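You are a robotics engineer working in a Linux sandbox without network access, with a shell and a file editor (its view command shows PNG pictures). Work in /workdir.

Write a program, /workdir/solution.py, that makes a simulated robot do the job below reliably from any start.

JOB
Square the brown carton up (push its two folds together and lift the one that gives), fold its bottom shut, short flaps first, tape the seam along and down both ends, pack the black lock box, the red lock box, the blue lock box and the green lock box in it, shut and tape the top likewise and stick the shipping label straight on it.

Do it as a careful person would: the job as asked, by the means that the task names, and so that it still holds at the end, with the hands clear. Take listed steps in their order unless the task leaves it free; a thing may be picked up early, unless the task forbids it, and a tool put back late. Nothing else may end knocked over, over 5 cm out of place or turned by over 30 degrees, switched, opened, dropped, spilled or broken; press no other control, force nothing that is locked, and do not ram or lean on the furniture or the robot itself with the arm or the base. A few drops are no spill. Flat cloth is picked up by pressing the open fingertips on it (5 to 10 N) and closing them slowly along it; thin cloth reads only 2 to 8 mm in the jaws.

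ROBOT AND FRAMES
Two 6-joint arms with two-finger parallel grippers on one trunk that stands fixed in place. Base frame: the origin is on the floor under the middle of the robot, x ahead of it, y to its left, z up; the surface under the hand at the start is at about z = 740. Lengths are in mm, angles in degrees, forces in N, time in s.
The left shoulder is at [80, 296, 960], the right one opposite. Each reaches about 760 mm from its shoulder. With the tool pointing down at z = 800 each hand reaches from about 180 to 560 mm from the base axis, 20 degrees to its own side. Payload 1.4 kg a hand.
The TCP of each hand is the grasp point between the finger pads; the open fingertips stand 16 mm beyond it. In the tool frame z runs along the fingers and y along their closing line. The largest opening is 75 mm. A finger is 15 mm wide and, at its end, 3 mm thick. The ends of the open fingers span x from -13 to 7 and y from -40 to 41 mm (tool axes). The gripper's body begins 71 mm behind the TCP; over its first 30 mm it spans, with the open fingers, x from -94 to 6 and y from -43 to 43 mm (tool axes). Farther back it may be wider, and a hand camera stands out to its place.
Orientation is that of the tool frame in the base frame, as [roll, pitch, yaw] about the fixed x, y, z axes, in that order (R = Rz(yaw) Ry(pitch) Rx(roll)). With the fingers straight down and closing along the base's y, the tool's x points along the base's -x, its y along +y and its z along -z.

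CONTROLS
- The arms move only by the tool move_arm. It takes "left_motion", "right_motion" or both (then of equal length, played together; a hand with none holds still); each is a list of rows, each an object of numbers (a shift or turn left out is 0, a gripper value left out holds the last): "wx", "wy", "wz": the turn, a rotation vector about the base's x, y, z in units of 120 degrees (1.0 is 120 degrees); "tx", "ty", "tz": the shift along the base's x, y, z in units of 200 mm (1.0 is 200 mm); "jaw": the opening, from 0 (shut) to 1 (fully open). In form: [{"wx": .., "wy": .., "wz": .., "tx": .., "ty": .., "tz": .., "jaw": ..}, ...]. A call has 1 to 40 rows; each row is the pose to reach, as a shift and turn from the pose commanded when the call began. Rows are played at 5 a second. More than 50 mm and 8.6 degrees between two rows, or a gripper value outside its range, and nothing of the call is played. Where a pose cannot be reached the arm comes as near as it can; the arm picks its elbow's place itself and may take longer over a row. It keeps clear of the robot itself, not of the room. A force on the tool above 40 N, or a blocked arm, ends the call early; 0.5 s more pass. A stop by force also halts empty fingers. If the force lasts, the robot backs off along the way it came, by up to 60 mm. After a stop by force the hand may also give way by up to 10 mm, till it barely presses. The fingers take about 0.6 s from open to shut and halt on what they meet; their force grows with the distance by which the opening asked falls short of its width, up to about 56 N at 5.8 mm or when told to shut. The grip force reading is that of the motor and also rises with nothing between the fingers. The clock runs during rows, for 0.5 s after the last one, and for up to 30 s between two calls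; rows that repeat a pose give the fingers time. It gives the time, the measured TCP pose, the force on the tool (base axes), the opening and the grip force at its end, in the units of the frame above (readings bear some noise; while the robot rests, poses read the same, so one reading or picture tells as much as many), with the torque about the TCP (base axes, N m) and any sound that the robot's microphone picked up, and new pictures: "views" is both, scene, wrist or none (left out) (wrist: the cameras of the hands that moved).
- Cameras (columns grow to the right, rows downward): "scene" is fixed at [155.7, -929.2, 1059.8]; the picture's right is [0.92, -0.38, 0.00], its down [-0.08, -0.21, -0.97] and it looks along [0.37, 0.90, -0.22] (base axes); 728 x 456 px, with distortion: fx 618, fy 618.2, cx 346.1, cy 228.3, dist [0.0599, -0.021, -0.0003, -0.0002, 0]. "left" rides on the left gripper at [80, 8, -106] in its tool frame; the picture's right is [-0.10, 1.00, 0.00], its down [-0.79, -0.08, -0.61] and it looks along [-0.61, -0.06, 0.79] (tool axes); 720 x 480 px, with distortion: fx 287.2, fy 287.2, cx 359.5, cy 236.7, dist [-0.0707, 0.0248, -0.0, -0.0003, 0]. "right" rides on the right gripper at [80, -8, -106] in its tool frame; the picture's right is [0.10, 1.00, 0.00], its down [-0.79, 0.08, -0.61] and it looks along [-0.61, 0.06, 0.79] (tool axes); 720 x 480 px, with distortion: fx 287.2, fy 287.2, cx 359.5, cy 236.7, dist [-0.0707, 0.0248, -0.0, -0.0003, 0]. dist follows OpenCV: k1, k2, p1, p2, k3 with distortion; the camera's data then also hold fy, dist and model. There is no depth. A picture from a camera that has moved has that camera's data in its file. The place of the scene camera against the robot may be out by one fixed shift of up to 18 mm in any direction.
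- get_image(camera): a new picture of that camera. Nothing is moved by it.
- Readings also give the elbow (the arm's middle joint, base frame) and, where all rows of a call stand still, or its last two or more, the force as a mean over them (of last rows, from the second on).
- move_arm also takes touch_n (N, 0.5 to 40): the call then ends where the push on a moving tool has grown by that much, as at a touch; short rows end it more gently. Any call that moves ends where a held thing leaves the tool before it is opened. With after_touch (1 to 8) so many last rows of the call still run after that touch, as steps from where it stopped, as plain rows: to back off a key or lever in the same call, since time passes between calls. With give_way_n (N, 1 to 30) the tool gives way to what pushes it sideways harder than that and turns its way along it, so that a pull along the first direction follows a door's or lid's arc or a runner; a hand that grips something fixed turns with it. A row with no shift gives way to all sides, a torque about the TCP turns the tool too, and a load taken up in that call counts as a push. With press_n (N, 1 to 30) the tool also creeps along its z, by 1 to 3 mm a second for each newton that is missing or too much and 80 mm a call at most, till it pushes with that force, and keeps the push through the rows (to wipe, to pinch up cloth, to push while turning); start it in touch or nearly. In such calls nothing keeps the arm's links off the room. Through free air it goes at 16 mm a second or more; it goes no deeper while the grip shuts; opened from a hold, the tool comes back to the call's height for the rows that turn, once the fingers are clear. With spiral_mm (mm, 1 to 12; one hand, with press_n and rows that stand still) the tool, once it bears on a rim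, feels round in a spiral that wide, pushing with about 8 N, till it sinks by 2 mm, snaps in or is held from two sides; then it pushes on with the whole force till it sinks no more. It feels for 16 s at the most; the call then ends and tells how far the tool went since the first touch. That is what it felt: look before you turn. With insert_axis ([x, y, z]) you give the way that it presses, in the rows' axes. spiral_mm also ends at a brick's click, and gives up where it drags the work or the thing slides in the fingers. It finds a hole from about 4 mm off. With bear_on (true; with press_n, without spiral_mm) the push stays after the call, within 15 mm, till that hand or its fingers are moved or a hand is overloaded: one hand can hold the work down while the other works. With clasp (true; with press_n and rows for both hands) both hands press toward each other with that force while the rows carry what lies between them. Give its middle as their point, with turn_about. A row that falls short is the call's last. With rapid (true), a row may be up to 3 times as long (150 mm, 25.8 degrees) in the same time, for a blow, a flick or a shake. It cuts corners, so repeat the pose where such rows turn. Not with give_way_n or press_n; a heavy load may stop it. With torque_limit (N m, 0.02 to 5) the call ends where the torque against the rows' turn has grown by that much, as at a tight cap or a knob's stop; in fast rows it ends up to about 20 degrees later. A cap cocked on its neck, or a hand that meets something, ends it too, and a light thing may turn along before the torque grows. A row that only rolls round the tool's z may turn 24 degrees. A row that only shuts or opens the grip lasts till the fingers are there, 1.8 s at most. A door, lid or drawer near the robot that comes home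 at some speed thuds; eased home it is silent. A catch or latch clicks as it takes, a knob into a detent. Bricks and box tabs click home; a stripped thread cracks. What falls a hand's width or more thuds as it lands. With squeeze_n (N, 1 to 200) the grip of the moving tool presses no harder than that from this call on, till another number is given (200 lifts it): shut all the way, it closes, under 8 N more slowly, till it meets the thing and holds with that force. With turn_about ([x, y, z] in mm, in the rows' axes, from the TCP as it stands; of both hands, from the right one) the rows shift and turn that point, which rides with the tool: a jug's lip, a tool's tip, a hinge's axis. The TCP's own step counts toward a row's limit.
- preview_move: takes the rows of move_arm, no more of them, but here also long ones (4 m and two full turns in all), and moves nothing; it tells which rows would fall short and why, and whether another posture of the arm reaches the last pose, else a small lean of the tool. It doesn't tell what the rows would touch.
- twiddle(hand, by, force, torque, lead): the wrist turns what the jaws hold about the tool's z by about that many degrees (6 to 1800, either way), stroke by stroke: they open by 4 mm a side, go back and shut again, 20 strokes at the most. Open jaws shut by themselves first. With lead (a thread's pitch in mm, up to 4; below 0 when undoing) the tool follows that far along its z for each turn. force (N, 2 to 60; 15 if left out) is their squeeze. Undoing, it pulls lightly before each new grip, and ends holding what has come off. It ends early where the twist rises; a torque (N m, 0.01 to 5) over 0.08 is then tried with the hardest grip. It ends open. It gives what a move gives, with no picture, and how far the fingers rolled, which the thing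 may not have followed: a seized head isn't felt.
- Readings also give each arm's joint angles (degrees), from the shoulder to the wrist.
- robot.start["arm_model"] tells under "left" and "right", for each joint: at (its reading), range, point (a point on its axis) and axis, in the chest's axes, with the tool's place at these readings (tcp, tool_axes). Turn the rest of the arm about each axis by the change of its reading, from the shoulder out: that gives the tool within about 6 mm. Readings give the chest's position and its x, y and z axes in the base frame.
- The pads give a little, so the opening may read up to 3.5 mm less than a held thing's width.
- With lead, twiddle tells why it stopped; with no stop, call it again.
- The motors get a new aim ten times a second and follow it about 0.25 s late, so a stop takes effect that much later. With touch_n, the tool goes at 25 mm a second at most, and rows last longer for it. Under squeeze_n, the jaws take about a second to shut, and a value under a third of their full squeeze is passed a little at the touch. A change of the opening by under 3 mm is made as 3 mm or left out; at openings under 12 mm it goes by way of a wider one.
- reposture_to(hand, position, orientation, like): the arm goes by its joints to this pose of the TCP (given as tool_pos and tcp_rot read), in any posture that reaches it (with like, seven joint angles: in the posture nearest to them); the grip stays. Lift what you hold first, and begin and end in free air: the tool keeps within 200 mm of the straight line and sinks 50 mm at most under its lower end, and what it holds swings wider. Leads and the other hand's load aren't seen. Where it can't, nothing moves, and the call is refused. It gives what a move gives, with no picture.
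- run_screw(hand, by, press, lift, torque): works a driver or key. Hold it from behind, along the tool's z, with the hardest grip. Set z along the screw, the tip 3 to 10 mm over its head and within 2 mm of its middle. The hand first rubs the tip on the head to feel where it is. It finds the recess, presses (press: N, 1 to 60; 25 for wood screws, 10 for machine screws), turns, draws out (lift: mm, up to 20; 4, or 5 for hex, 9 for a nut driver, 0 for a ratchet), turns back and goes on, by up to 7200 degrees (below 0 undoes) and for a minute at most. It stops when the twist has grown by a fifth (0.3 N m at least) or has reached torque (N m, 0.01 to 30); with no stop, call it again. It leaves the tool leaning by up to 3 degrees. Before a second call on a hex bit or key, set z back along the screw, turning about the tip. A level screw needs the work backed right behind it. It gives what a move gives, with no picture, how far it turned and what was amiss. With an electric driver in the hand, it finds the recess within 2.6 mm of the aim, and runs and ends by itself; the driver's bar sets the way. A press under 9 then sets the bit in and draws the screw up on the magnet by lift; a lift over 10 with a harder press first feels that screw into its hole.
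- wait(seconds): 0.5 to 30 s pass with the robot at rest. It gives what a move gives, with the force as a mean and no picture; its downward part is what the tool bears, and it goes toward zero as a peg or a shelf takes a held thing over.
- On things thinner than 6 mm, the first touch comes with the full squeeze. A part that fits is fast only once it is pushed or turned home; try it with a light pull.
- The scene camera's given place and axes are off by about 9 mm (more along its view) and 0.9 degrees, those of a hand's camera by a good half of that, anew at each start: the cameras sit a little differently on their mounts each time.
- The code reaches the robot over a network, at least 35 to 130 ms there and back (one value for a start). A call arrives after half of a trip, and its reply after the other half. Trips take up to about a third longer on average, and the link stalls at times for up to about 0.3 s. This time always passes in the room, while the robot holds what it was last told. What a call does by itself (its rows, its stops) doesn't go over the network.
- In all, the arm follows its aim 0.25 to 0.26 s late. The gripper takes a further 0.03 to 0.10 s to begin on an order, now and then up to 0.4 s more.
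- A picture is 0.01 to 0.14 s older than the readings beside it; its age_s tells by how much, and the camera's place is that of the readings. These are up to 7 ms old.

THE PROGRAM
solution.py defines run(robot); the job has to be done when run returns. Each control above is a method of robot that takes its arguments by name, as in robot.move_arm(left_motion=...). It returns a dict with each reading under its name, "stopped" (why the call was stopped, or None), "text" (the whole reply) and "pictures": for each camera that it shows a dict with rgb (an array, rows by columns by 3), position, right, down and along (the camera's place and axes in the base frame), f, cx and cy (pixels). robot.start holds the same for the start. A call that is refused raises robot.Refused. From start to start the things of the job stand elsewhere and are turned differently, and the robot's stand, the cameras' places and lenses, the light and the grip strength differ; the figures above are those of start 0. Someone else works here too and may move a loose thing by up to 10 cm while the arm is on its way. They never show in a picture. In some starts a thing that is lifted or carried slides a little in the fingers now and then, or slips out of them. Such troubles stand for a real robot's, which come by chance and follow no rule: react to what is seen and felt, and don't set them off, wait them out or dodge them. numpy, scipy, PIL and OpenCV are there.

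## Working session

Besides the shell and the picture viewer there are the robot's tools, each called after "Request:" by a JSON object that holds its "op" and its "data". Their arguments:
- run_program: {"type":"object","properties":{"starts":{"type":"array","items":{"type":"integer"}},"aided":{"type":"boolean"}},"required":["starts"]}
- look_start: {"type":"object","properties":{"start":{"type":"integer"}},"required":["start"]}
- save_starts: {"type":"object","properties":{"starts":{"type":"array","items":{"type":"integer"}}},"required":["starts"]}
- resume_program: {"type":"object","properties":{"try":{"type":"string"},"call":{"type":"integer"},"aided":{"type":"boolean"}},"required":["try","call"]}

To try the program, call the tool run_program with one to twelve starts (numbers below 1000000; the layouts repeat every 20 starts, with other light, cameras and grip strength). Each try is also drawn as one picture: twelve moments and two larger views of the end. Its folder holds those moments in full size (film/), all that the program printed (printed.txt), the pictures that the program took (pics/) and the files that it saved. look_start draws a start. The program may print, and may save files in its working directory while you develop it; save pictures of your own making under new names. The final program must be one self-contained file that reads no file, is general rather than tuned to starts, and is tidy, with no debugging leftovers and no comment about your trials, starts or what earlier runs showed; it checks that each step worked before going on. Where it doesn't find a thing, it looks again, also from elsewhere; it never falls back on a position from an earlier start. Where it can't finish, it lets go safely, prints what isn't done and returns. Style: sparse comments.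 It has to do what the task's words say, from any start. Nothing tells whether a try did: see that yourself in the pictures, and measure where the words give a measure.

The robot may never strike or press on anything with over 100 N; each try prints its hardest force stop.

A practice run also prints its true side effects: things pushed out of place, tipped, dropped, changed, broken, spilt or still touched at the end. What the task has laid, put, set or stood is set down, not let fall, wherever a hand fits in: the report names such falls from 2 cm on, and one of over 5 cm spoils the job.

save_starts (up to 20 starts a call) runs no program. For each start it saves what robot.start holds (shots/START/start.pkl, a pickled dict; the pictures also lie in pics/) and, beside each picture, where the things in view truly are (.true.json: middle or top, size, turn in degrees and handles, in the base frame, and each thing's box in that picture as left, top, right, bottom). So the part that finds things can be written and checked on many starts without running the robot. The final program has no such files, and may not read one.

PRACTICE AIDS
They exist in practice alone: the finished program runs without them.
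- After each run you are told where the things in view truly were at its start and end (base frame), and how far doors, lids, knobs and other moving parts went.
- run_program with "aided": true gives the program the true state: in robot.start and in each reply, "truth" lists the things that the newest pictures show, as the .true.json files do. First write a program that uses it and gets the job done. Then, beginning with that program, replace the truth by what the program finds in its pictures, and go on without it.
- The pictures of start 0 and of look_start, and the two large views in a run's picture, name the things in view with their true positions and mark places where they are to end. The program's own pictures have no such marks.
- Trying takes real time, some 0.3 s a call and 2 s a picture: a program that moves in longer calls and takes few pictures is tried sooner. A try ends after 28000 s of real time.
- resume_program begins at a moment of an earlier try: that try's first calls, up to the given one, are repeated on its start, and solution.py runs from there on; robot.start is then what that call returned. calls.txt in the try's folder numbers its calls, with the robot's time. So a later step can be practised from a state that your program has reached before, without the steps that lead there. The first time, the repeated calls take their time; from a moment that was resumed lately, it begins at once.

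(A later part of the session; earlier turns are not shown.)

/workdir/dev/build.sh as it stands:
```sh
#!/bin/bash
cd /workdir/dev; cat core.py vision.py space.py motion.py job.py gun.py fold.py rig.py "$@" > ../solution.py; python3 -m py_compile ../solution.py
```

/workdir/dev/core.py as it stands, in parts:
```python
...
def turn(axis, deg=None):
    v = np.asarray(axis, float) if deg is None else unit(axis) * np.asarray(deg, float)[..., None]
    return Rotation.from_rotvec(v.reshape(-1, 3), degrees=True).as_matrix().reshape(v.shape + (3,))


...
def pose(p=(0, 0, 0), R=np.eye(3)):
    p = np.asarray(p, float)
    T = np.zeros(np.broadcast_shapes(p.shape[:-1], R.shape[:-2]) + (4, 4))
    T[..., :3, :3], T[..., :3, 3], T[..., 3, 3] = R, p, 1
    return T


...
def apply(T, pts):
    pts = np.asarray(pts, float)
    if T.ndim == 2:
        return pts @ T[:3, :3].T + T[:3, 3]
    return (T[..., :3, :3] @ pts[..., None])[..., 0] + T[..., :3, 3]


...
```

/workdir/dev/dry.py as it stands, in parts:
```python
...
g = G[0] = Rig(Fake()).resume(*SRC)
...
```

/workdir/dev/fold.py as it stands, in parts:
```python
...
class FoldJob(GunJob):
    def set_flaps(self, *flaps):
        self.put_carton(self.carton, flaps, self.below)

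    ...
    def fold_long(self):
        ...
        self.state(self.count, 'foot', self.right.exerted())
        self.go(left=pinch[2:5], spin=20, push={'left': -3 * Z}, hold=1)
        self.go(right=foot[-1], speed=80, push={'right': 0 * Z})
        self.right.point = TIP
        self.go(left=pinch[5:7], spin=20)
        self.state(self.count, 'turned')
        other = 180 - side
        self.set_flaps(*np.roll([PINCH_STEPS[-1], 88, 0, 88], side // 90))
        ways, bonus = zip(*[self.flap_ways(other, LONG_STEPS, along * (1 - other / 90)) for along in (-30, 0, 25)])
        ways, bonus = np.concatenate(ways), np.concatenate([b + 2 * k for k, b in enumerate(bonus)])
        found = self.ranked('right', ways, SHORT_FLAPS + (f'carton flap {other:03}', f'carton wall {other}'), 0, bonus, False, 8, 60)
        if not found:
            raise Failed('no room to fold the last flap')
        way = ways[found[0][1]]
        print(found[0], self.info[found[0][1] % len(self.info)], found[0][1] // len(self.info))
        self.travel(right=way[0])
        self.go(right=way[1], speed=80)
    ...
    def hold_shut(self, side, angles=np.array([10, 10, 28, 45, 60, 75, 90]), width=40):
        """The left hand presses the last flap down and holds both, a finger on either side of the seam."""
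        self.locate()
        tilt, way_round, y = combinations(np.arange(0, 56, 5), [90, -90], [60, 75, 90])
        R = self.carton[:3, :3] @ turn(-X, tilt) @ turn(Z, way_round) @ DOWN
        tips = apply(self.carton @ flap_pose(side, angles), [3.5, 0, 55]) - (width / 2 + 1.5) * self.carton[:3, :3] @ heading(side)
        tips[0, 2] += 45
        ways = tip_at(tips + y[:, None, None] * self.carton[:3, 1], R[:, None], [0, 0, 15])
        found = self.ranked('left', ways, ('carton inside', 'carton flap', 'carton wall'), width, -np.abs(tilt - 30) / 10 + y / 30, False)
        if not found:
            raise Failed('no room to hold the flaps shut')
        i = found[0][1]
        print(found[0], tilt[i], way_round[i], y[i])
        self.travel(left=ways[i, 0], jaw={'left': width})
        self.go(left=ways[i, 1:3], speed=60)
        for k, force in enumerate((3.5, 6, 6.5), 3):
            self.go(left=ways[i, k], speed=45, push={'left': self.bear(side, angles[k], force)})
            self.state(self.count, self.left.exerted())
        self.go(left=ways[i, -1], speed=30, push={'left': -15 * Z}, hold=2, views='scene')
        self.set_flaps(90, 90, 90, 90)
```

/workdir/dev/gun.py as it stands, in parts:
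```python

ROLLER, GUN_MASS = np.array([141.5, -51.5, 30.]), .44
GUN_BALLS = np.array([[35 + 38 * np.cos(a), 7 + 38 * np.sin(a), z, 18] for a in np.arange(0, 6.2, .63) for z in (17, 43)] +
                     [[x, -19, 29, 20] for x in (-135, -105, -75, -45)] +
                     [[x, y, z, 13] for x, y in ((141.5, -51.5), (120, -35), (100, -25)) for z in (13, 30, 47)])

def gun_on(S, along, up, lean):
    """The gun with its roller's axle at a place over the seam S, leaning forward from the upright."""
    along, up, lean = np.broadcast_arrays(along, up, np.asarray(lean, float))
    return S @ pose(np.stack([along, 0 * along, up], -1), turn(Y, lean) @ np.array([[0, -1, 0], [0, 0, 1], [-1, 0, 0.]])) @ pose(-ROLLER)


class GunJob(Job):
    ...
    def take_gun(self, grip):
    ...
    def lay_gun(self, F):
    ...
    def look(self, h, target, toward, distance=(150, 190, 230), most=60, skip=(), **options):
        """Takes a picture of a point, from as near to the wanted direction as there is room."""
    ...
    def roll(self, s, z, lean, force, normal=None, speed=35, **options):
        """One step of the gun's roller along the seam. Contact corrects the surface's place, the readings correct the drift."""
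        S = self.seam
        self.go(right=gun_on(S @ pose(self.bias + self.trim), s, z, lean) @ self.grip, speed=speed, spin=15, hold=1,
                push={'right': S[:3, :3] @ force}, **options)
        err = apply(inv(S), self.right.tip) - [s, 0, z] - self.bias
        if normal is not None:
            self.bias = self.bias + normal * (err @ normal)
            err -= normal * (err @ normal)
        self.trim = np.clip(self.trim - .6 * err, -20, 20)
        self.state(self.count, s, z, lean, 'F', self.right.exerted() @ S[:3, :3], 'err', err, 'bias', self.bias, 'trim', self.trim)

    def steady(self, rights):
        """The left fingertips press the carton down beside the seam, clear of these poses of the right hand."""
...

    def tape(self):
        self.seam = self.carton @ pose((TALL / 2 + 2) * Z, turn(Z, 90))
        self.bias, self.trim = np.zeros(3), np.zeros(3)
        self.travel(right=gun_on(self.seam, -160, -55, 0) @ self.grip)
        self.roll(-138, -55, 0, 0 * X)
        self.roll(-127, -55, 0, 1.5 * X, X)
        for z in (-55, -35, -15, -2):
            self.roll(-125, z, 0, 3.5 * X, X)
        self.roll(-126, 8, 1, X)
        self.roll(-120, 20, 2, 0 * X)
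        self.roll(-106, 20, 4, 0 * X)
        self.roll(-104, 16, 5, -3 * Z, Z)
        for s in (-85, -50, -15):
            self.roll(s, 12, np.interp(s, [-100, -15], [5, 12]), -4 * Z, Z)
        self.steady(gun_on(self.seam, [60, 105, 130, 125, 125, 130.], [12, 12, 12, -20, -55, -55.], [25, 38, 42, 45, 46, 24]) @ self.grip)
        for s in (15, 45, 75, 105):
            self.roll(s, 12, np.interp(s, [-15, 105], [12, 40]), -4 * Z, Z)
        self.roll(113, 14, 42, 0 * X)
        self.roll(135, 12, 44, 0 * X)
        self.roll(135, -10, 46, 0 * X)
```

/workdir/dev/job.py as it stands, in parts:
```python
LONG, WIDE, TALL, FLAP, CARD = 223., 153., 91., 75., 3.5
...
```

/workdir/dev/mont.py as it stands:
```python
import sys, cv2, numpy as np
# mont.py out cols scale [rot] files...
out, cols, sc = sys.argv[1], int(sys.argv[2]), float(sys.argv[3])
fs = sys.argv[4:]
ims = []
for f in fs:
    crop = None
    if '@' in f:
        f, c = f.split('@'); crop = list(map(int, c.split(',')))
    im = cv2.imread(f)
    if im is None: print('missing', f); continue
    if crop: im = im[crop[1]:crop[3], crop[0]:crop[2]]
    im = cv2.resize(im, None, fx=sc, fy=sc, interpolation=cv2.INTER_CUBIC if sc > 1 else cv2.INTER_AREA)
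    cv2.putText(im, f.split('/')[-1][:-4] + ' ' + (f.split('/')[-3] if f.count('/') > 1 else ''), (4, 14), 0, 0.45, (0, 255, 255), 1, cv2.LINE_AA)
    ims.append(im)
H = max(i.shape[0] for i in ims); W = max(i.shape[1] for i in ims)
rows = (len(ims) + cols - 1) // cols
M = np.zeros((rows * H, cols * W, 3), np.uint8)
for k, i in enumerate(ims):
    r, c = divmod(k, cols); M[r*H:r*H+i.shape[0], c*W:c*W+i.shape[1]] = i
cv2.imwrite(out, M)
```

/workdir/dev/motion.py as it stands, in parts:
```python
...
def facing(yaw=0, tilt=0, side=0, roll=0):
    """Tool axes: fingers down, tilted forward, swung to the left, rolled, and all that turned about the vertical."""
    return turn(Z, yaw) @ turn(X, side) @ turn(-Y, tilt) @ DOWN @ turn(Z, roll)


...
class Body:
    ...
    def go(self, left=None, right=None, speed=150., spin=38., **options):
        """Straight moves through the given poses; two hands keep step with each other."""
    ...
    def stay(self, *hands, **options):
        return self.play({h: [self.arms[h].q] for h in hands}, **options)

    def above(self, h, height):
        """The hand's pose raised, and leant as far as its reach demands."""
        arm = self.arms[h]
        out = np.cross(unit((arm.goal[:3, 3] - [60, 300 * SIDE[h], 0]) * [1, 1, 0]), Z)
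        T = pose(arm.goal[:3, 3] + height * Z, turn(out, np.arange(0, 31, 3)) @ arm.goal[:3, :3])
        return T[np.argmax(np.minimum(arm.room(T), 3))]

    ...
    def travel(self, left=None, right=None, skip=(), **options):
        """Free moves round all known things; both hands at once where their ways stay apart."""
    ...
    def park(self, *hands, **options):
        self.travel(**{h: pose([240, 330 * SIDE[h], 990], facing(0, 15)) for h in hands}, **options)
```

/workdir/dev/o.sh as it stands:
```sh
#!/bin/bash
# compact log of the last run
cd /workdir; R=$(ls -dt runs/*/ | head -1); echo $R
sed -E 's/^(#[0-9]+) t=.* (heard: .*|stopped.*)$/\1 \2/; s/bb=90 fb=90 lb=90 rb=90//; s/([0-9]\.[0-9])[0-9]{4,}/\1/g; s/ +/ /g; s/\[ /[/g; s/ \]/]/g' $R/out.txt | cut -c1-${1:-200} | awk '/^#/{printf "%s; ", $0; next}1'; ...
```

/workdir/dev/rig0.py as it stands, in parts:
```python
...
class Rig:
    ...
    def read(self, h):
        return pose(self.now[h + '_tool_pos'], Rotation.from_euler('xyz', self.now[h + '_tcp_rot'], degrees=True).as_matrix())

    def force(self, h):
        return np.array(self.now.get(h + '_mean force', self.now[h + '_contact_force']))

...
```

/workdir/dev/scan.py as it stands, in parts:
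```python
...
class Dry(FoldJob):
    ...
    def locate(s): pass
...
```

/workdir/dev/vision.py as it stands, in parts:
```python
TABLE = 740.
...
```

Request:
{"op": "resume_program", "data": {"try": "028_start0", "call": 24, "aided": true}}

```text
start 0: the program ran to its end; ended at 282 s after 98 calls; force stops 0; side effects: ct gun is still touched; picture: runs/051_start0/film.png
truly, at the start (base frame, mm): brown carton middle [415.0, -91.0, 742.0], turned -110.0 degrees; black lock box middle [336.0, 121.0, 758.0], turned -149.0 degrees; brown carton inside top [378.0, -78.0, 818.0], turned -110.0 degrees; red lock box middle [314.0, 288.0, 758.0], turned 158.0 degrees; blue lock box middle [522.0, 112.0, 758.0], turned 165.0 degrees; green lock box middle [478.0, 234.0, 758.0], turned -9.0 degrees; shipping label middle [679.0, 115.0, 815.0], turned -83.0 degrees; brown carton front bottom flap middle [336.0, -63.0, 742.0], turned to 0.0 degrees (shut 90.0, open 0.0); brown carton left bottom flap middle [352.0, -31.0, 748.0], turned to 0.0 degrees (shut 90.0, open 0.0); brown carton back bottom flap middle [286.0, -204.0, 751.0], turned to 0.0 degrees (shut 90.0, open 0.0); brown carton left wall middle [427.0, -58.0, 748.0], turned to 2.0 degrees (shut 90.0, open 0.0); brown carton back wall middle [365.0, -232.0, 751.0], turned to 178.0 degrees (shut 90.0, open 0.0); brown carton right bottom flap middle [278.0, -239.0, 744.0], turned to -0.0 degrees (shut 90.0, open 0.0); brown carton right wall middle [353.0, -266.0, 744.0], turned to 2.0 degrees (shut 90.0, open 0.0); brown carton left top flap middle [502.0, -85.0, 748.0], turned to 0.0 degrees (shut 90.0, open 0.0); brown carton front top flap middle [494.0, -120.0, 742.0],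 turned to 0.0 degrees (shut 90.0, open 0.0)
truly, at the end (base frame, mm): brown carton middle [494.0, -93.0, 861.0], turned 128.0 degrees; black lock box middle [336.0, 121.0, 758.0], turned -149.0 degrees; brown carton inside top [433.0, -140.0, 901.0], turned 128.0 degrees; red lock box middle [314.0, 288.0, 758.0], turned 158.0 degrees; green lock box middle [478.0, 234.0, 758.0], turned -9.0 degrees; shipping label middle [679.0, 115.0, 815.0], turned -83.0 degrees; blue tape gun middle [317.0, 13.0, 997.0], turned -54.0 degrees; brown carton right wall middle [364.0, -50.0, 861.0], turned to 88.2 degrees (shut 90.0, open 0.0); brown carton right bottom flap middle [386.0, -80.0, 903.0], turned to 89.9 degrees (shut 90.0, open 0.0); brown carton front bottom flap middle [464.0, -117.0, 907.0], turned to 90.2 degrees (shut 90.0, open 0.0); brown carton right top flap middle [364.0, -50.0, 782.0], turned to -0.0 degrees (shut 90.0, open 0.0); brown carton back bottom flap middle [400.0, -160.0, 907.0], turned to 90.2 degrees (shut 90.0, open 0.0); brown carton front top flap middle [494.0, -94.0, 778.0], turned to 0.7 degrees (shut 90.0, open 0.0); brown carton back wall middle [369.0, -183.0, 861.0], turned to 91.8 degrees (shut 90.0, open 0.0); brown carton left bottom flap middle [477.0, -196.0, 903.0], turned to 89.9 degrees (shut 90.0, open 0.0); brown carton back top flap middle [370.0, -183.0, 778.0], turned to 1.4 degrees (shut 90.0, open 0.0)
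truly, parts that move: brown carton front bottom flap turns from 90 (shut) to 0 (open) degrees: 0 at the start, -2.4 to 90.3 on the way, 90.2 at the end; brown carton left bottom flap turns from 90 (shut) to 0 (open) degrees: 0 at the start, 0 to 121.8 on the way, 89.9 at the end; brown carton back bottom flap turns from 90 (shut) to 0 (open) degrees: 0 at the start, -12.9 to 90.3 on the way, 90.2 at the end; brown carton left wall turns from 90 (shut) to 0 (open) degrees: 2 at the start, 2 to 92.5 on the way, 88.2 at the end; brown carton back wall turns from 90 (shut) to 0 (open) degrees: 178 at the start, 87.5 to 178 on the way, 91.8 at the end; brown carton right bottom flap turns from 90 (shut) to 0 (open) degrees: -0 at the start, -0 to 120.9 on the way, 89.9 at the end; brown carton right wall turns from 90 (shut) to 0 (open) degrees: 2 at the start, 2 to 92.5 on the way, 88.2 at the end; brown carton left top flap turns from 90 (shut) to 0 (open) degrees: 0 at the start, 0 to 0 on the way, 0 at the end
```

```bash
cd /workdir && dev/o.sh 170; R=runs/051_start0; python3 dev/mont.py v/m.png 3 0.62 $(ls $R/c*_left.png) $(ls $R/c*_scene.png | tail -n 3)
```

```text
runs/051_start0/
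resumed 24 81.9
stand {'left': (88, 12.5), 'right': (419, 13.5)} right 50 45 -90 -20 [-122.3]
 K [420. -86.8 818.8] yaw -18.9 z [-0.95, 0.32, -0.0] bb=-13 rw=92
 K [423.4 -144.4 870.4] yaw -144.5 rw=84
 K [424.9 -144.5 861.3] yaw -145.0 rw=84
 K [425.1 -143.5 861.7] yaw -144.8 rw=83
 K [425.5 -143. 861.3] yaw -145.5 rw=84
28.0 {'left': 90, 'right': 270} 0 [40. -30. 120. 0.] [10. 30. 210. 0.5]
 38 20 [2.5 -3.8 -1.4] [-2.4 3. -0.6] K [421.5 -139.5 861.3] yaw -146.8 lb=26 rb=19 rw=83
 39 35 [2.6 -3.8 -2.6] [-2.8 3.7 -1.7] K [421.8 -139.5 861.3] yaw -146.7 lb=33 rb=34 rw=83
 40 50 [2.4 -3.3 -3.6] [-2.3 3.6 -3.6] K [422.5 -140. 861.3] yaw -146.5 bb=-4 lb=44 rb=50 rw=84
 41 70 [2.9 -3.5 -5.6] [-1.4 2.5 -4.1] K [425.2 -140.9 861.3] yaw -146.1 bb=-3 ft=3 lb=64 rb=66 rw=86
 42 90 [0.6 -1.3 -4.] [-0.5 1.7 -3.7] K [426. -141.8 861.3] yaw -145.9 ft=3 lb=88 rb=89 rw=87
 43 105 [0.5 -0.9 -4.2] [-0.2 1.1 -3.8] K [426. -141.8 861.3] yaw -145.9 ft=3 lb=107 rb=106 rw=87
 44 118 [0.1 -0.3 -4.] [0.2 0.4 -4.] K [426. -141.5 861.3] yaw -145.8 ft=3 lb=122 rb=121 rw=87
 46 free K [425. -141.5 861.3] yaw -145.8 lb=69 rb=69 rw=87
42.9 0 [1 80 80 90] [-20 -90 0 -10]
 50 foot [-0.1 -0.5 -3.6] K [423.2 -143.5 861.3] yaw -146.1 bb=-3 lb=97 rb=100 rw=88
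 53 turned K [422.7 -143.5 861.6] yaw -146.2 fb=50 lb=88 rb=86 rw=88
(18.1, 4289) [30. 0. 240. 0.5] 2
 57 15 [-1.5 -6.1 -3.] [3.9 2.2 0.5] K [425.2 -141.8 861.9] yaw -145.2 bb=16 fb=51 lb=88 rb=86 rw=88
 58 30 [-1. -6.5 -3.2] [4.7 3.1 -2.7] K [429. -138.5 861.3] yaw -144.4 bb=23 fb=52 ft=3 lb=88 rb=86 rw=89
 59 44 [0.1 -6.7 -3.6] [3.8 2.7 -4.3] K [430.5 -137.8 861.3] yaw -143.9 bb=38 fb=46 ft=4 lb=87 rb=87 rw=89
 60 58 [0.2 -5.4 -3.8] [2.8 2. -4.9] K [431.5 -138. 861.3] yaw -143.8 bb=55 fb=39 ft=4 lb=87 rb=88 rw=89
 61 74 [-3.6 0.6 -2.] [1.5 1.4 -6.6] K [432.2 -139.5 861.3] yaw -144.4 bb=72 fb=28 ft=3 lb=88 rb=89 rw=88
 62 90 [-1.9 0.8 -1.9] [0.4 0.7 -7.8] K [432.4 -139.5 861.3] yaw -144.5 bb=90 fb=28 ft=3 lb=90 rb=90 rw=88
 65 let go K [432.4 -139.5 861.3] yaw -144.5 bb=90 fb=28 ft=3 lb=90 rb=90 rw=88
(15.5, 71) 55 -90 90
 68 [-1.8 -2.3 -3.1] K [431.2 -140. 861.3] yaw -144.0 bb=90 fb=44 lb=90 rb=90 rw=88
 69 [-2.6 -2.5 -5.9] K [430.2 -140. 861.3] yaw -143.8 bb=90 fb=55 lb=90 rb=90 rw=88
 70 [-1.5 -1.6 -6.8] K [430.2 -140. 861.3] yaw -143.8 bb=90 fb=78 lb=90 rb=90 rw=88
 72 held [1.2 -1.9 -17.5] K [430.4 -139.8 861.3] yaw -143.8 rw=88
 87 -138 -55 0 F [-0.3 -0. 0.2] err [4. 0.4 -1.5] bias [0. 0. 0.] trim [-2.4 -0.2 0.9] K [430.3 -139.8 861.3] yaw -143.9 rw=88
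 88 -127 -55 0 F [1.5 -0.7 -1.] err [0. 1.4 -0.1] bias [-2.1 0. 0.] trim [-2.4 -1.1 1.] K [430.3 -139.6 861.3] yaw -143.8 rw=88
 89 -125 -55 0 F [3.4 -0.4 -0.6] err [0. 0.3 0.5] bias [-2.8 0. 0.] trim [-2.4 -1.2 0.7] K [428. -136.6 864.6] yaw -143.8 rw=88
 90 -125 -35 0 F [3.2 -0.1 0.3] err [0. 3.1 -4.6] bias [-0.3 0. 0.] trim [-2.4 -3.1 3.5] K [426.5 -134.5 866.7] yaw -143.9 z [-0.03, 0.04, 1.0] rw=88
 91 -125 -15 0 F [3.1 0.1 0.4] err [0. 0.5 -2.1] bias [2.9 0. 0.] trim [-2.4 -3.4 4.7] K [425.3 -132.7 868.5] yaw -143.8 z [-0.04, 0.06, 1.0] rw=88
 92 -125 -2 0 F [3.1 0.2 0.9] err [0. -0.9 -0.1] bias [5.8 0. 0.] trim [-2.4 -2.8 4.8] K [424.3 -131.3 869.8] yaw -143.9 z [-0.05, 0.07, 1.0] rw=88
 93 -126 8 1 F [1. 0.7 1.5] err [-3.1 -3.9 2.9] bias [5.8 0. 0.] trim [-0.6 -0.5 3.] K [430.4 -139.5 861.3] yaw -143.8 rw=88
 94 -120 20 2 F [-0. 0.2 0.3] err [0. -1.3 2.5] bias [5.8 0. 0.] trim [-0.6 0.2 1.5] K [430.4 -139.5 861.3] yaw -143.8 rw=88
 95 -106 20 4 F [-0.2 -0. 0.3] err [2.9 2.5 -1.3] bias [5.8 0. 0.] trim [-2.3 -1.3 2.3] K [430.4 -139.5 861.3] yaw -143.8 rw=88
#96 heard: rip;  96 -104 16 5 F [-0.2 0.5 -2.6] err [0.4 -3.7 0.] bias [5.8 0. 3.6] trim [-2.6 0.9 2.3] K [430.4 -139.5 861.3] yaw -143.8 rw=88
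#97 heard: rip;  97 -85 12 6.2 F [0.4 0.4 -3.7] err [-8.8 -1.6 0.] bias [5.8 0. 7.7] trim [2.7 1.9 2.3] K [430.4 -139.5 861.3] yaw -143.8 rw=88
#98 heard: rip, rip;  98 -50 12 9.1 F [0.3 0.5 -3.2] err [-1. 1.5 0.] bias [5.8 0. 7.9] trim [3.4 1. 2.3] K [430.4 -139.5 861.3] yaw -143.8 rw=88
#99 heard: rip;  99 -15 12 12.0 F [0.1 0. -3.7] err [3.3 2.1 0.] bias [5.8 0. 8.] trim [1.4 -0.3 2.3] K [430.4 -139.5 861.3] yaw -143.8 rw=88
steady 8.8 9.0 65 250 60 180
 103 steady [0.7 -0.8 -15.9] [64.5 -51.5 12.6] K [430.4 -139.5 861.3] yaw -143.8 rw=88
#104 heard: rip;  104 15 12 19.0 F [-0. 0.2 -3.6] err [3.4 2. 0.] bias [5.8 0. 8.1] trim [-0.6 -1.5 2.3] K [430.4 -139.5 861.3] yaw -143.8 rw=88
#105 heard: rip;  105 45 12 26.0 F [0.3 0.3 -3.4] err [-2.4 0.5 0.] bias [5.8 0. 7.9] trim [0.8 -1.8 2.3] K [430.3 -139.5 861.5] yaw -143.8 rw=88
#106 heard: rip, rip;  106 75 12 33.0 F [0.4 0.4 -3.] err [1. -0. 0.] bias [5.8 0. 7.2] trim [0.2 -1.8 2.3] K [430.6 -139.5 861.5] yaw -143.7 rw=88
#107 heard: rip;  107 105 12 40.0 F [0.4 0.2 -2.7] err [1.7 -1.3 0.] bias [5.8 0. 6.6] trim [-0.8 -1. 2.3] K [430.8 -139.5 861.5] yaw -143.8 rw=88
 108 113 14 42 F [0.4 0.5 0.4] err [-1.9 -1. 2.5] bias [5.8 0. 6.6] trim [0.3 -0.4 0.8] K [430.9 -139.5 861.5] yaw -143.8 rw=88
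 109 135 12 44 F [-0.2 -0. -0.2] err [1.4 -1.7 2.6] bias [5.8 0. 6.6] trim [-0.5 0.6 -0.7] K [430.9 -139.5 861.5] yaw -143.8 rw=88
 110 135 -10 46 F [-0.8 -1. -0.4] err [1.4 0.5 1.] bias [5.8 0. 6.6] trim [-1.4 0.3 -1.3] K [430.9 -139.5 861.5] yaw -143.8 rw=88
 111 125 -10 46 F [-1.1 -0.1 -0.] err [0. 0.5 -2.9] bias [4.9 0. 6.6] trim [-1.4 0. 0.4] K [430.9 -139.5 861.5] yaw -143.8 rw=88
 112 125 -25 46 F [-1.3 -0.1 -0.3] err [0. -1.7 3.5] bias [4.9 0. 6.6] trim [-1.4 1. -1.7] K [430.9 -139.5 861.5] yaw -143.8 rw=88
 113 125 -25 46 F [-1.5 1.3 -0.] err [0. -2.9 0.1] bias [4.8 0. 6.6] trim [-1.4 2.8 -1.8] K [430.9 -139.5 861.5] yaw -143.8 rw=88
 114 125 -40 46 F [-1.8 1.1 -0.2] err [0. -1.9 2.] bias [5.5 0. 6.6] trim [-1.4 3.9 -3.] K [431.2 -139.5 861.5] yaw -143.7 rw=88
 115 125 -40 46 F [-2.9 1.1 -0.5] err [0. -0.6 1.2] bias [5.4 0. 6.6] trim [-1.4 4.3 -3.7] K [431.2 -139.5 861.5] yaw -143.7 rw=88
 116 125 -55 46 F [-3.2 0.4 -0.5] err [0. 1. 0.3] bias [5.5 0. 6.6] trim [-1.4 3.7 -3.9] K [431.3 -139.7 861.4] yaw -143.6 rw=88
#117 heard: snap;  117 126 -55 38 F [-3.6 -0.2 -1.5] err [-1.2 2. -2.4] bias [5.5 0. 6.6] trim [-0.6 2.5 -2.4] K [431.3 -139.7 861.4] yaw -143.6 rw=88
 118 129 -55 31 F [-3.2 -0.3 -0.9] err [-1.5 1.6 -0.5] bias [5.5 0. 6.6] trim [0.3 1.5 -2.1] K [431.3 -139.7 861.4] yaw -143.6 rw=88
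 119 132 -55 24 F [-4. -1.6 -4.] err [-2.2 -2.7 5.8] bias [5.5 0. 6.6] trim [1.6 3.1 -5.6] K [431.5 -139.6 861.3] yaw -143.5 rw=88
 120 160 -55 30 F [0.3 -0.2 -0.1] err [-2.6 4.5 -4.] bias [5.5 0. 6.6] trim [3.2 0.3 -3.2] K [431.5 -139.6 861.4] yaw -143.5 rw=88
```

View /workdir/v/m.png

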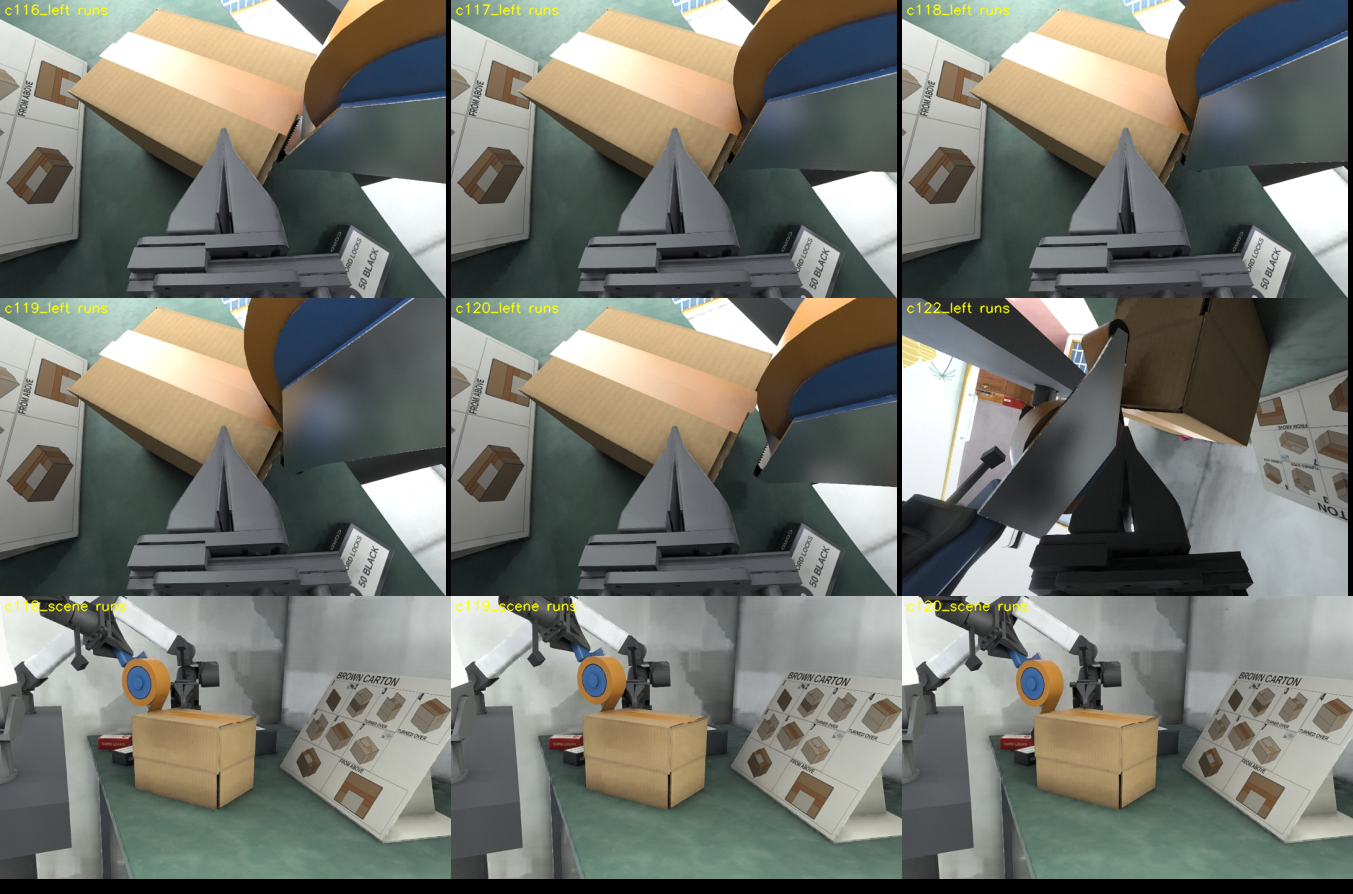

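```bash
cd /workdir && python3 - <<'E'
import cv2, numpy as np
R='runs/051_start0/'
a=cv2.imread(R+'c122_left.png')[0:300,300:660]; a=(255*(a/255.)**.5).astype(np.uint8)
b=cv2.imread(R+'c120_left.png')[0:300,0:360]
c=cv2.imread(R+'c120_scene.png')[150:350,200:440]
d=cv2.imread('start0/pics/000_scene.png')[160:360,460:700]
e=cv2.imread(R+'c120_scene.png')[150:350,460:700]
f=lambda im:cv2.resize(im,(660,550),interpolation=cv2.INTER_CUBIC)
cv2.imwrite('v/m.png',np.vstack([np.hstack([f(a),f(b)]),np.hstack([f(c),f(e)])]))
E
```

```text
(no output)
```

View /workdir/v/m.png

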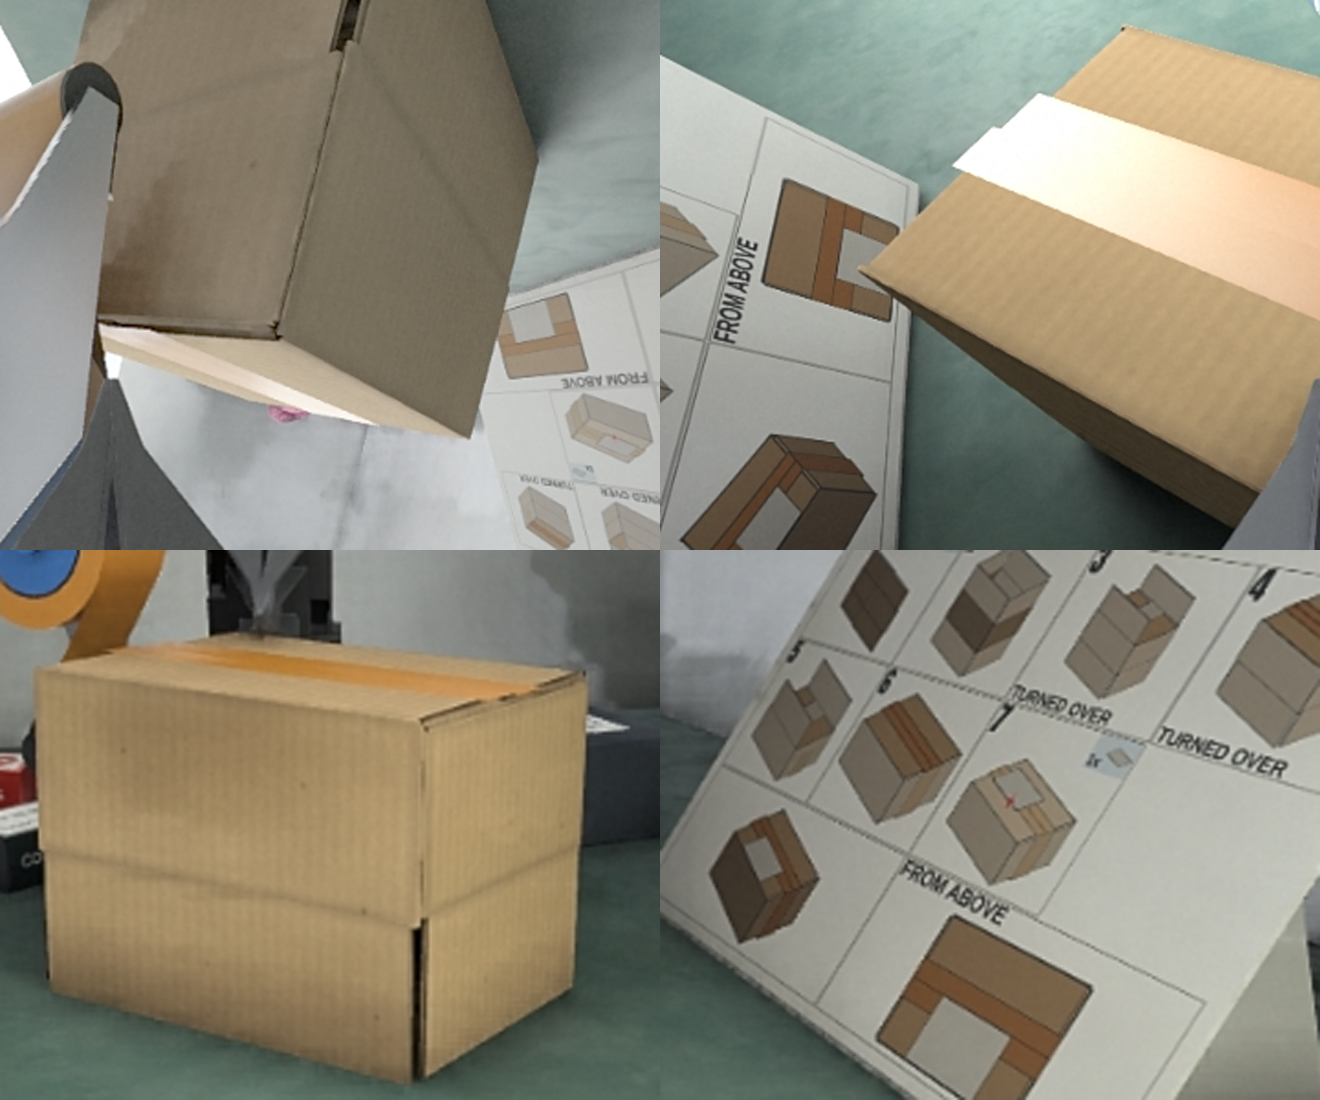

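```bash
cd /workdir && python3 - <<'E'
s=open('dev/gun.py').read()
s=s.replace("ROLLER, GUN_MASS = np.array([141.5, -51.5, 30.]), .44","ROLLER, GUN_MASS = np.array([148., -53.5, 30.]), .44")
s=s.replace("((141.5, -51.5), (120, -35), (100, -25))","((148, -53.5), (126, -37), (104, -25))")
s=s.replace("""        self.go(right=gun_on(S @ pose(self.bias + self.trim), s, z, lean) @ self.grip, speed=speed, spin=15, hold=1,
                push={'right': S[:3, :3] @ force}, **options)""","""        self.go(left=self.left.goal, right=gun_on(S @ pose(self.bias + self.trim), s, z, lean) @ self.grip, speed=speed, spin=15, hold=1,
                push={'right': S[:3, :3] @ force, 'left': -.6 * force[0] * S[:3, 0] - 18 * Z}, **options)""")
s=s[:s.index("    def tape(self):")]+'''    def tape(self):
        self.seam = self.carton @ pose((TALL / 2 + 2) * Z, turn(Z, 90))
        self.bias, self.trim = np.zeros(3), np.zeros(3)
        self.travel(right=gun_on(self.seam, -160, -60, 0) @ self.grip)
        self.roll(-138, -65, 0, 0 * X)
        self.roll(-127, -65, 0, 1.5 * X, X)
        for z in (-65, -45, -22, -2):
            self.roll(-125, z, 0, 6 * X, X)
        self.roll(-126, 6, 1, X)
        self.roll(-120, 18, 2, 0 * X)
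        self.roll(-110, 18, 4, 0 * X)
        self.roll(-108, 13, 5, -2 * Z, Z)
        for s in (-106, -80, -50, -20):
            self.roll(s, 12, np.interp(s, [-100, -15], [5, 12]), -6 * Z, Z)
        self.steady(gun_on(self.seam, [60, 105, 130, 125, 125, 128.], [12, 12, 12, -20, -70, -70.], [25, 38, 42, 46, 46, 36]) @ self.grip)
        for s in (15, 45, 75, 108):
            self.roll(s, 12, np.interp(s, [-15, 105], [12, 40]), -6 * Z, Z)
        self.roll(113, 14, 42, 0 * X)
        self.roll(133, 12, 44, 0 * X)
        self.roll(133, -6, 46, 0 * X)
        self.roll(126, -6, 47, -1.5 * X, X)
        for z in (-6, -28, -50, -70):
            self.roll(125, z, 47, -6 * X, X)
        for s, lean in ((125, 41), (126, 36), (128, 31)):
            self.roll(s, -70, lean, -5 * X)
            if 'snap' in str(self.reply.get('heard')):
                break
        self.roll(135, -70, lean, 0 * X)
        self.go(right=gun_on(self.seam, [160, 160], [-60, 40], [38, 25]) @ self.grip)
        self.go(left=self.above('left', 30), push={'left': 0 * Z}, speed=60)
'''
open('dev/gun.py','w').write(s)
s=open('dev/fold.py').read()
s=s.replace("[90, -90], [60, 75, 90])","[90, -90], [40, 50])").replace("-np.abs(tilt - 30) / 10 + y / 30","-np.abs(tilt - 30) / 10")
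open('dev/fold.py','w').write(s)
E
cat > dev/e29.py <<'E'


SRC = ('051_start0', None)


def main(g):
    g.quiet = True
    g.set_flaps(28, 90, 90, 90)
    g.hold_shut(0)
    g.go(right=g.above('right', 60), push={'right': 0 * Z})
    g.take_gun(pose([-66, -19, 24], facing(0, 0)))
    g.lay_gun(pose([400, -490, TABLE], turn(Z, 60)))
    g.take_gun(pose([-47, -19, 24], facing(0, 25, 0, 180)))
    g.locate()
    g.tape()
    g.park('left')
    g.lay_gun(pose([400, -490, TABLE], turn(Z, 60)))
    g.look('left', apply(g.seam, [113, 0, -30]), g.seam[:3, :3] @ [1, 0, .5], (150, 190, 230), 100)
    g.look('left', apply(g.seam, [113, 0, -30]), g.seam[:3, :3] @ [.5, 1, .3], (150, 190, 230), 100)
    g.look('right', apply(g.seam, [-113, 0, -30]), g.seam[:3, :3] @ [-1, 0.3, .5], (150, 190, 230), 100)
    g.look('right', apply(g.seam, [0, 0, 0]), Z, (190, 230), 100)
    g.stay('left', views='scene')
E
dev/build.sh e29.py; python3 dev/dry.py 65
```

```text
resumed 65 170.8
FAILED no room to hold the flaps shut
resumed 65 170.8
FAILED no room to hold the flaps shut
```

```bash
cd /workdir && sed -i 's/\[90, -90\], \[40, 50\])/[90, -90], [50, 60, 70, 80, 90])/; s|-np.abs(tilt - 30) / 10, False|-np.abs(tilt - 30) / 10 - y / 4, False|; s/for along in (-30, 0, 25)\])/for along in (-35, -20, -5)])/' dev/fold.py && sed -i "s/-.6 \* force\[0\]/-.7 * force[0]/" dev/gun.py && dev/build.sh e29.py; python3 dev/dry.py 65
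```

```text
resumed 65 170.8
(-9.672017662873074, 118) 55 -90 80
steady 8.500873103900815 9.0 65 250 60 180
     119 128 -70 31 F [-5.3  0.3  1. ] err [1.9 0.4 0.6] bias [-16.9   0.   22.2] trim [-7.1  2.3  2.4] K [ 432.4 -139.5  861.3] yaw -144.5 bb=90 fb=28 ft=3 lb=90 rb=90 r
     120 135 -70 31 F [-0. -0. -0.] err [-7.1  2.3  2.4] bias [-16.9   0.   22.2] trim [-2.8  0.9  1. ] K [ 432.4 -139.5  861.3] yaw -144.5 bb=90 fb=28 ft=3 lb=90 rb=90 r
```

Request:
{"op": "resume_program", "data": {"try": "051_start0", "call": 65, "aided": true}}

```text
start 0: the program ran to its end; ended at 257 s after 43 calls; force stops 0; side effects: ct gun is still touched; ct carton front bottom is still touched; picture: runs/052_start0/film.png
truly, at the start (base frame, mm): brown carton middle [415.0, -91.0, 742.0], turned -110.0 degrees; black lock box middle [336.0, 121.0, 758.0], turned -149.0 degrees; brown carton inside top [378.0, -78.0, 818.0], turned -110.0 degrees; red lock box middle [314.0, 288.0, 758.0], turned 158.0 degrees; blue lock box middle [522.0, 112.0, 758.0], turned 165.0 degrees; green lock box middle [478.0, 234.0, 758.0], turned -9.0 degrees; shipping label middle [679.0, 115.0, 815.0], turned -83.0 degrees; brown carton front bottom flap middle [336.0, -63.0, 742.0], turned to 0.0 degrees (shut 90.0, open 0.0); brown carton left bottom flap middle [352.0, -31.0, 748.0], turned to 0.0 degrees (shut 90.0, open 0.0); brown carton back bottom flap middle [286.0, -204.0, 751.0], turned to 0.0 degrees (shut 90.0, open 0.0); brown carton left wall middle [427.0, -58.0, 748.0], turned to 2.0 degrees (shut 90.0, open 0.0); brown carton back wall middle [365.0, -232.0, 751.0], turned to 178.0 degrees (shut 90.0, open 0.0); brown carton right bottom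 flap middle [278.0, -239.0, 744.0], turned to -0.0 degrees (shut 90.0, open 0.0); brown carton right wall middle [353.0, -266.0, 744.0], turned to 2.0 degrees (shut 90.0, open 0.0); brown carton left top flap middle [502.0, -85.0, 748.0], turned to 0.0 degrees (shut 90.0, open 0.0); brown carton front top flap middle [494.0, -120.0, 742.0], turned to 0.0 degrees (shut 90.0, open 0.0)
truly, at the end (base frame, mm): brown carton middle [417.0, 15.0, 861.0], turned 121.0 degrees; black lock box middle [332.0, 130.0, 758.0], turned -152.0 degrees; brown carton inside top [351.0, -25.0, 901.0], turned 121.0 degrees; red lock box middle [314.0, 288.0, 758.0], turned 158.0 degrees; blue lock box middle [522.0, 112.0, 758.0], turned 165.0 degrees; shipping label middle [679.0, 115.0, 815.0], turned -83.0 degrees; brown carton front bottom flap middle [384.0, -5.0, 907.0], turned to 90.0 degrees (shut 90.0, open 0.0); brown carton left bottom flap middle [388.0, -84.0, 903.0], turned to 89.7 degrees (shut 90.0, open 0.0); blue tape gun middle [354.0, -60.0, 1020.0], turned -68.0 degrees; brown carton left wall middle [406.0, -118.0, 861.0], turned to 87.4 degrees (shut 90.0, open 0.0); brown carton back bottom flap middle [314.0, -39.0, 907.0], turned to 89.9 degrees (shut 90.0, open 0.0); brown carton right bottom flap middle [310.0, 41.0, 903.0], turned to 89.7 degrees (shut 90.0, open 0.0); brown carton front top flap middle [417.0, 15.0, 778.0], turned to -0.3 degrees (shut 90.0, open 0.0); brown carton back wall middle [281.0, -58.0, 861.0], turned to 92.6 degrees (shut 90.0, open 0.0); brown carton left top flap middle [406.0, -118.0, 782.0], turned to 0.0 degrees (shut 90.0, open 0.0); brown carton right wall middle [292.0, 74.0, 861.0], turned to 87.4 degrees (shut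 90.0, open 0.0)
truly, parts that move: brown carton front bottom flap turns from 90 (shut) to 0 (open) degrees: 0 at the start, -2.4 to 90.3 on the way, 90 at the end; brown carton left bottom flap turns from 90 (shut) to 0 (open) degrees: 0 at the start, 0 to 121.8 on the way, 89.7 at the end; brown carton back bottom flap turns from 90 (shut) to 0 (open) degrees: 0 at the start, -12.9 to 90.3 on the way, 89.9 at the end; brown carton left wall turns from 90 (shut) to 0 (open) degrees: 2 at the start, 2 to 92.5 on the way, 87.4 at the end; brown carton back wall turns from 90 (shut) to 0 (open) degrees: 178 at the start, 87.5 to 178 on the way, 92.6 at the end; brown carton right bottom flap turns from 90 (shut) to 0 (open) degrees: -0 at the start, -0 to 120.9 on the way, 89.7 at the end; brown carton right wall turns from 90 (shut) to 0 (open) degrees: 2 at the start, 2 to 92.5 on the way, 87.4 at the end; brown carton left top flap turns from 90 (shut) to 0 (open) degrees: 0 at the start, 0 to 0 on the way, 0 at the end
```

```bash
cd /workdir && dev/o.sh 170
```

```text
runs/052_start0/
resumed 65 170.8
(-9.6, 118) 55 -90 80
 68 [-1.9 -2.3 -3.] K [431.2 -140. 861.3] yaw -144.0 bb=90 fb=44 lb=90 rb=90 rw=88
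 69 [-2.5 -2.6 -6.] K [430.5 -140. 861.3] yaw -144.0 bb=90 fb=55 lb=90 rb=90 rw=88
 70 [-1.7 -0.8 -5.9] K [430.5 -140. 861.3] yaw -144.0 bb=90 fb=83 lb=90 rb=90 rw=88
 87 -138 -65 0 F [-0.4 0.1 0.2] err [6.3 2.4 -3.7] bias [0. 0. 0.] trim [-3.8 -1.5 2.2] K [430.4 -140. 861.3] yaw -144.0 rw=88
 88 -127 -65 0 F [1.4 -0.8 -1.4] err [0. 1.6 -1.5] bias [-0.2 0. 0.] trim [-3.8 -2.4 3.1] K [430.4 -140. 861.3] yaw -144.0 rw=88
 89 -125 -65 0 F [5. 0.6 0.8] err [0. -0.9 -1.6] bias [8.9 0. 0.] trim [-3.8 -1.9 4.1] K [422.3 -126. 861.3] yaw -143.3 rw=88
 90 -125 -45 0 F [5.5 0. 0.4] err [0. 1.7 -3.] bias [11.3 0. 0.] trim [-3.8 -2.9 5.8] K [420.9 -125.5 862.1] yaw -143.7 rw=88
#91 heard: rip;  91 -125 -22 0 F [5.6 0.1 0.9] err [0. 2.1 -2.2] bias [13.1 0. 0.] trim [-3.8 -4.2 7.2] K [419.9 -124. 863.7] yaw -143.6 rw=88
#92 heard: rip;  92 -125 -2 0 F [5.6 0.2 0.8] err [0. 0.7 -0.2] bias [15.8 0. 0.] trim [-3.8 -4.6 7.3] K [419.1 -122.5 865.] yaw -143.7 z [-0.02, 0.03, 1.0] rw=88
#93 heard: rip;  93 -126 6 1 F [-0.1 0.3 0.1] err [11.6 -3.6 3.9] bias [15.8 0. 0.] trim [-10.8 -2.5 5.] K [419.9 -122.8 861.3] yaw -143.0 rw=88
 94 -120 18 2 F [-0.4 0.4 0.6] err [-5.3 -1.9 1.1] bias [15.8 0. 0.] trim [-7.6 -1.4 4.3] K [419.9 -122.8 861.3] yaw -143.0 rw=88
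 95 -110 18 4 F [-0.2 0.4 0.9] err [-3.4 0.4 0.9] bias [15.8 0. 0.] trim [-5.6 -1.6 3.8] K [419.9 -122.8 861.3] yaw -143.0 rw=88
 96 -108 13 5 F [0.1 -0.1 -0.8] err [-4. 5.9 0.] bias [15.8 0. -4.6] trim [-3.2 -5.2 3.8] K [419.9 -122.8 861.3] yaw -143.0 rw=88
 97 -106 12 5.0 F [1.2 -0.5 -2.6] err [-13.8 17.7 0.] bias [15.8 0. -22.] trim [5.1 -15.8 3.8] K [419.9 -122.8 861.3] yaw -143.0 rw=88
 98 -80 12 6.6 F [3.8 -0.3 -0.4] err [-39.2 12.1 0.] bias [15.8 0. -43.5] trim [20. -20. 3.8] K [419.9 -122.8 861.3] yaw -143.0 rw=88
#99 heard: rip;  99 -50 12 9.1 F [6.4 -0.4 -0.5] err [-53.1 13. 0.] bias [15.8 0. -56.6] trim [20. -20. 3.8] K [408.3 -114.5 861.3] yaw -146.4 rw=88
 100 -20 12 11.5 F [6.7 -0.1 -2.] err [-60.4 7.4 0.] bias [15.8 0. -57.3] trim [20. -20. 3.8] K [396.9 -94. 861.3] yaw -145.1 rw=88
steady 8.5 9.0 65 250 60 180
 104 steady [0.8 -1.5 -16.3] [64.7 -52.5 13.] K [353.6 -31. 861.3] yaw -146.6 rw=88
#105 heard: snap;  105 15 12 19.0 F [4.6 0.1 -0.6] err [-28.1 23.4 0.] bias [15.8 0. -73.2] trim [20. -20. 3.8] K [352.7 -30. 861.3] yaw -147.0 rw=87
 106 45 12 26.0 F [10.2 1.6 0.5] err [-65.7 27.9 0.] bias [15.8 0. -67.4] trim [20. -20. 3.8] K [352.7 -30. 861.3] yaw -147.0 rw=87
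 107 75 12 33.0 F [11. 0.3 -2.5] err [-82.6 44.1 0.] bias [15.8 0. -47.7] trim [20. -20. 3.8] K [349.2 -24.3 861.3] yaw -149.1 rw=87
#108 t=257.0 (222) | l [430.4 -55. 921.4] err [-4.6 1.2 13.4] F [1.7 -2.4 -20.5] w 0.0 | r [375.9 -141.7 892.1] err [13.8 -129.7 16.] F [-17.6 14.9 6.3] w 22.1 right hand; FAILED an arm fell short of its aim
```

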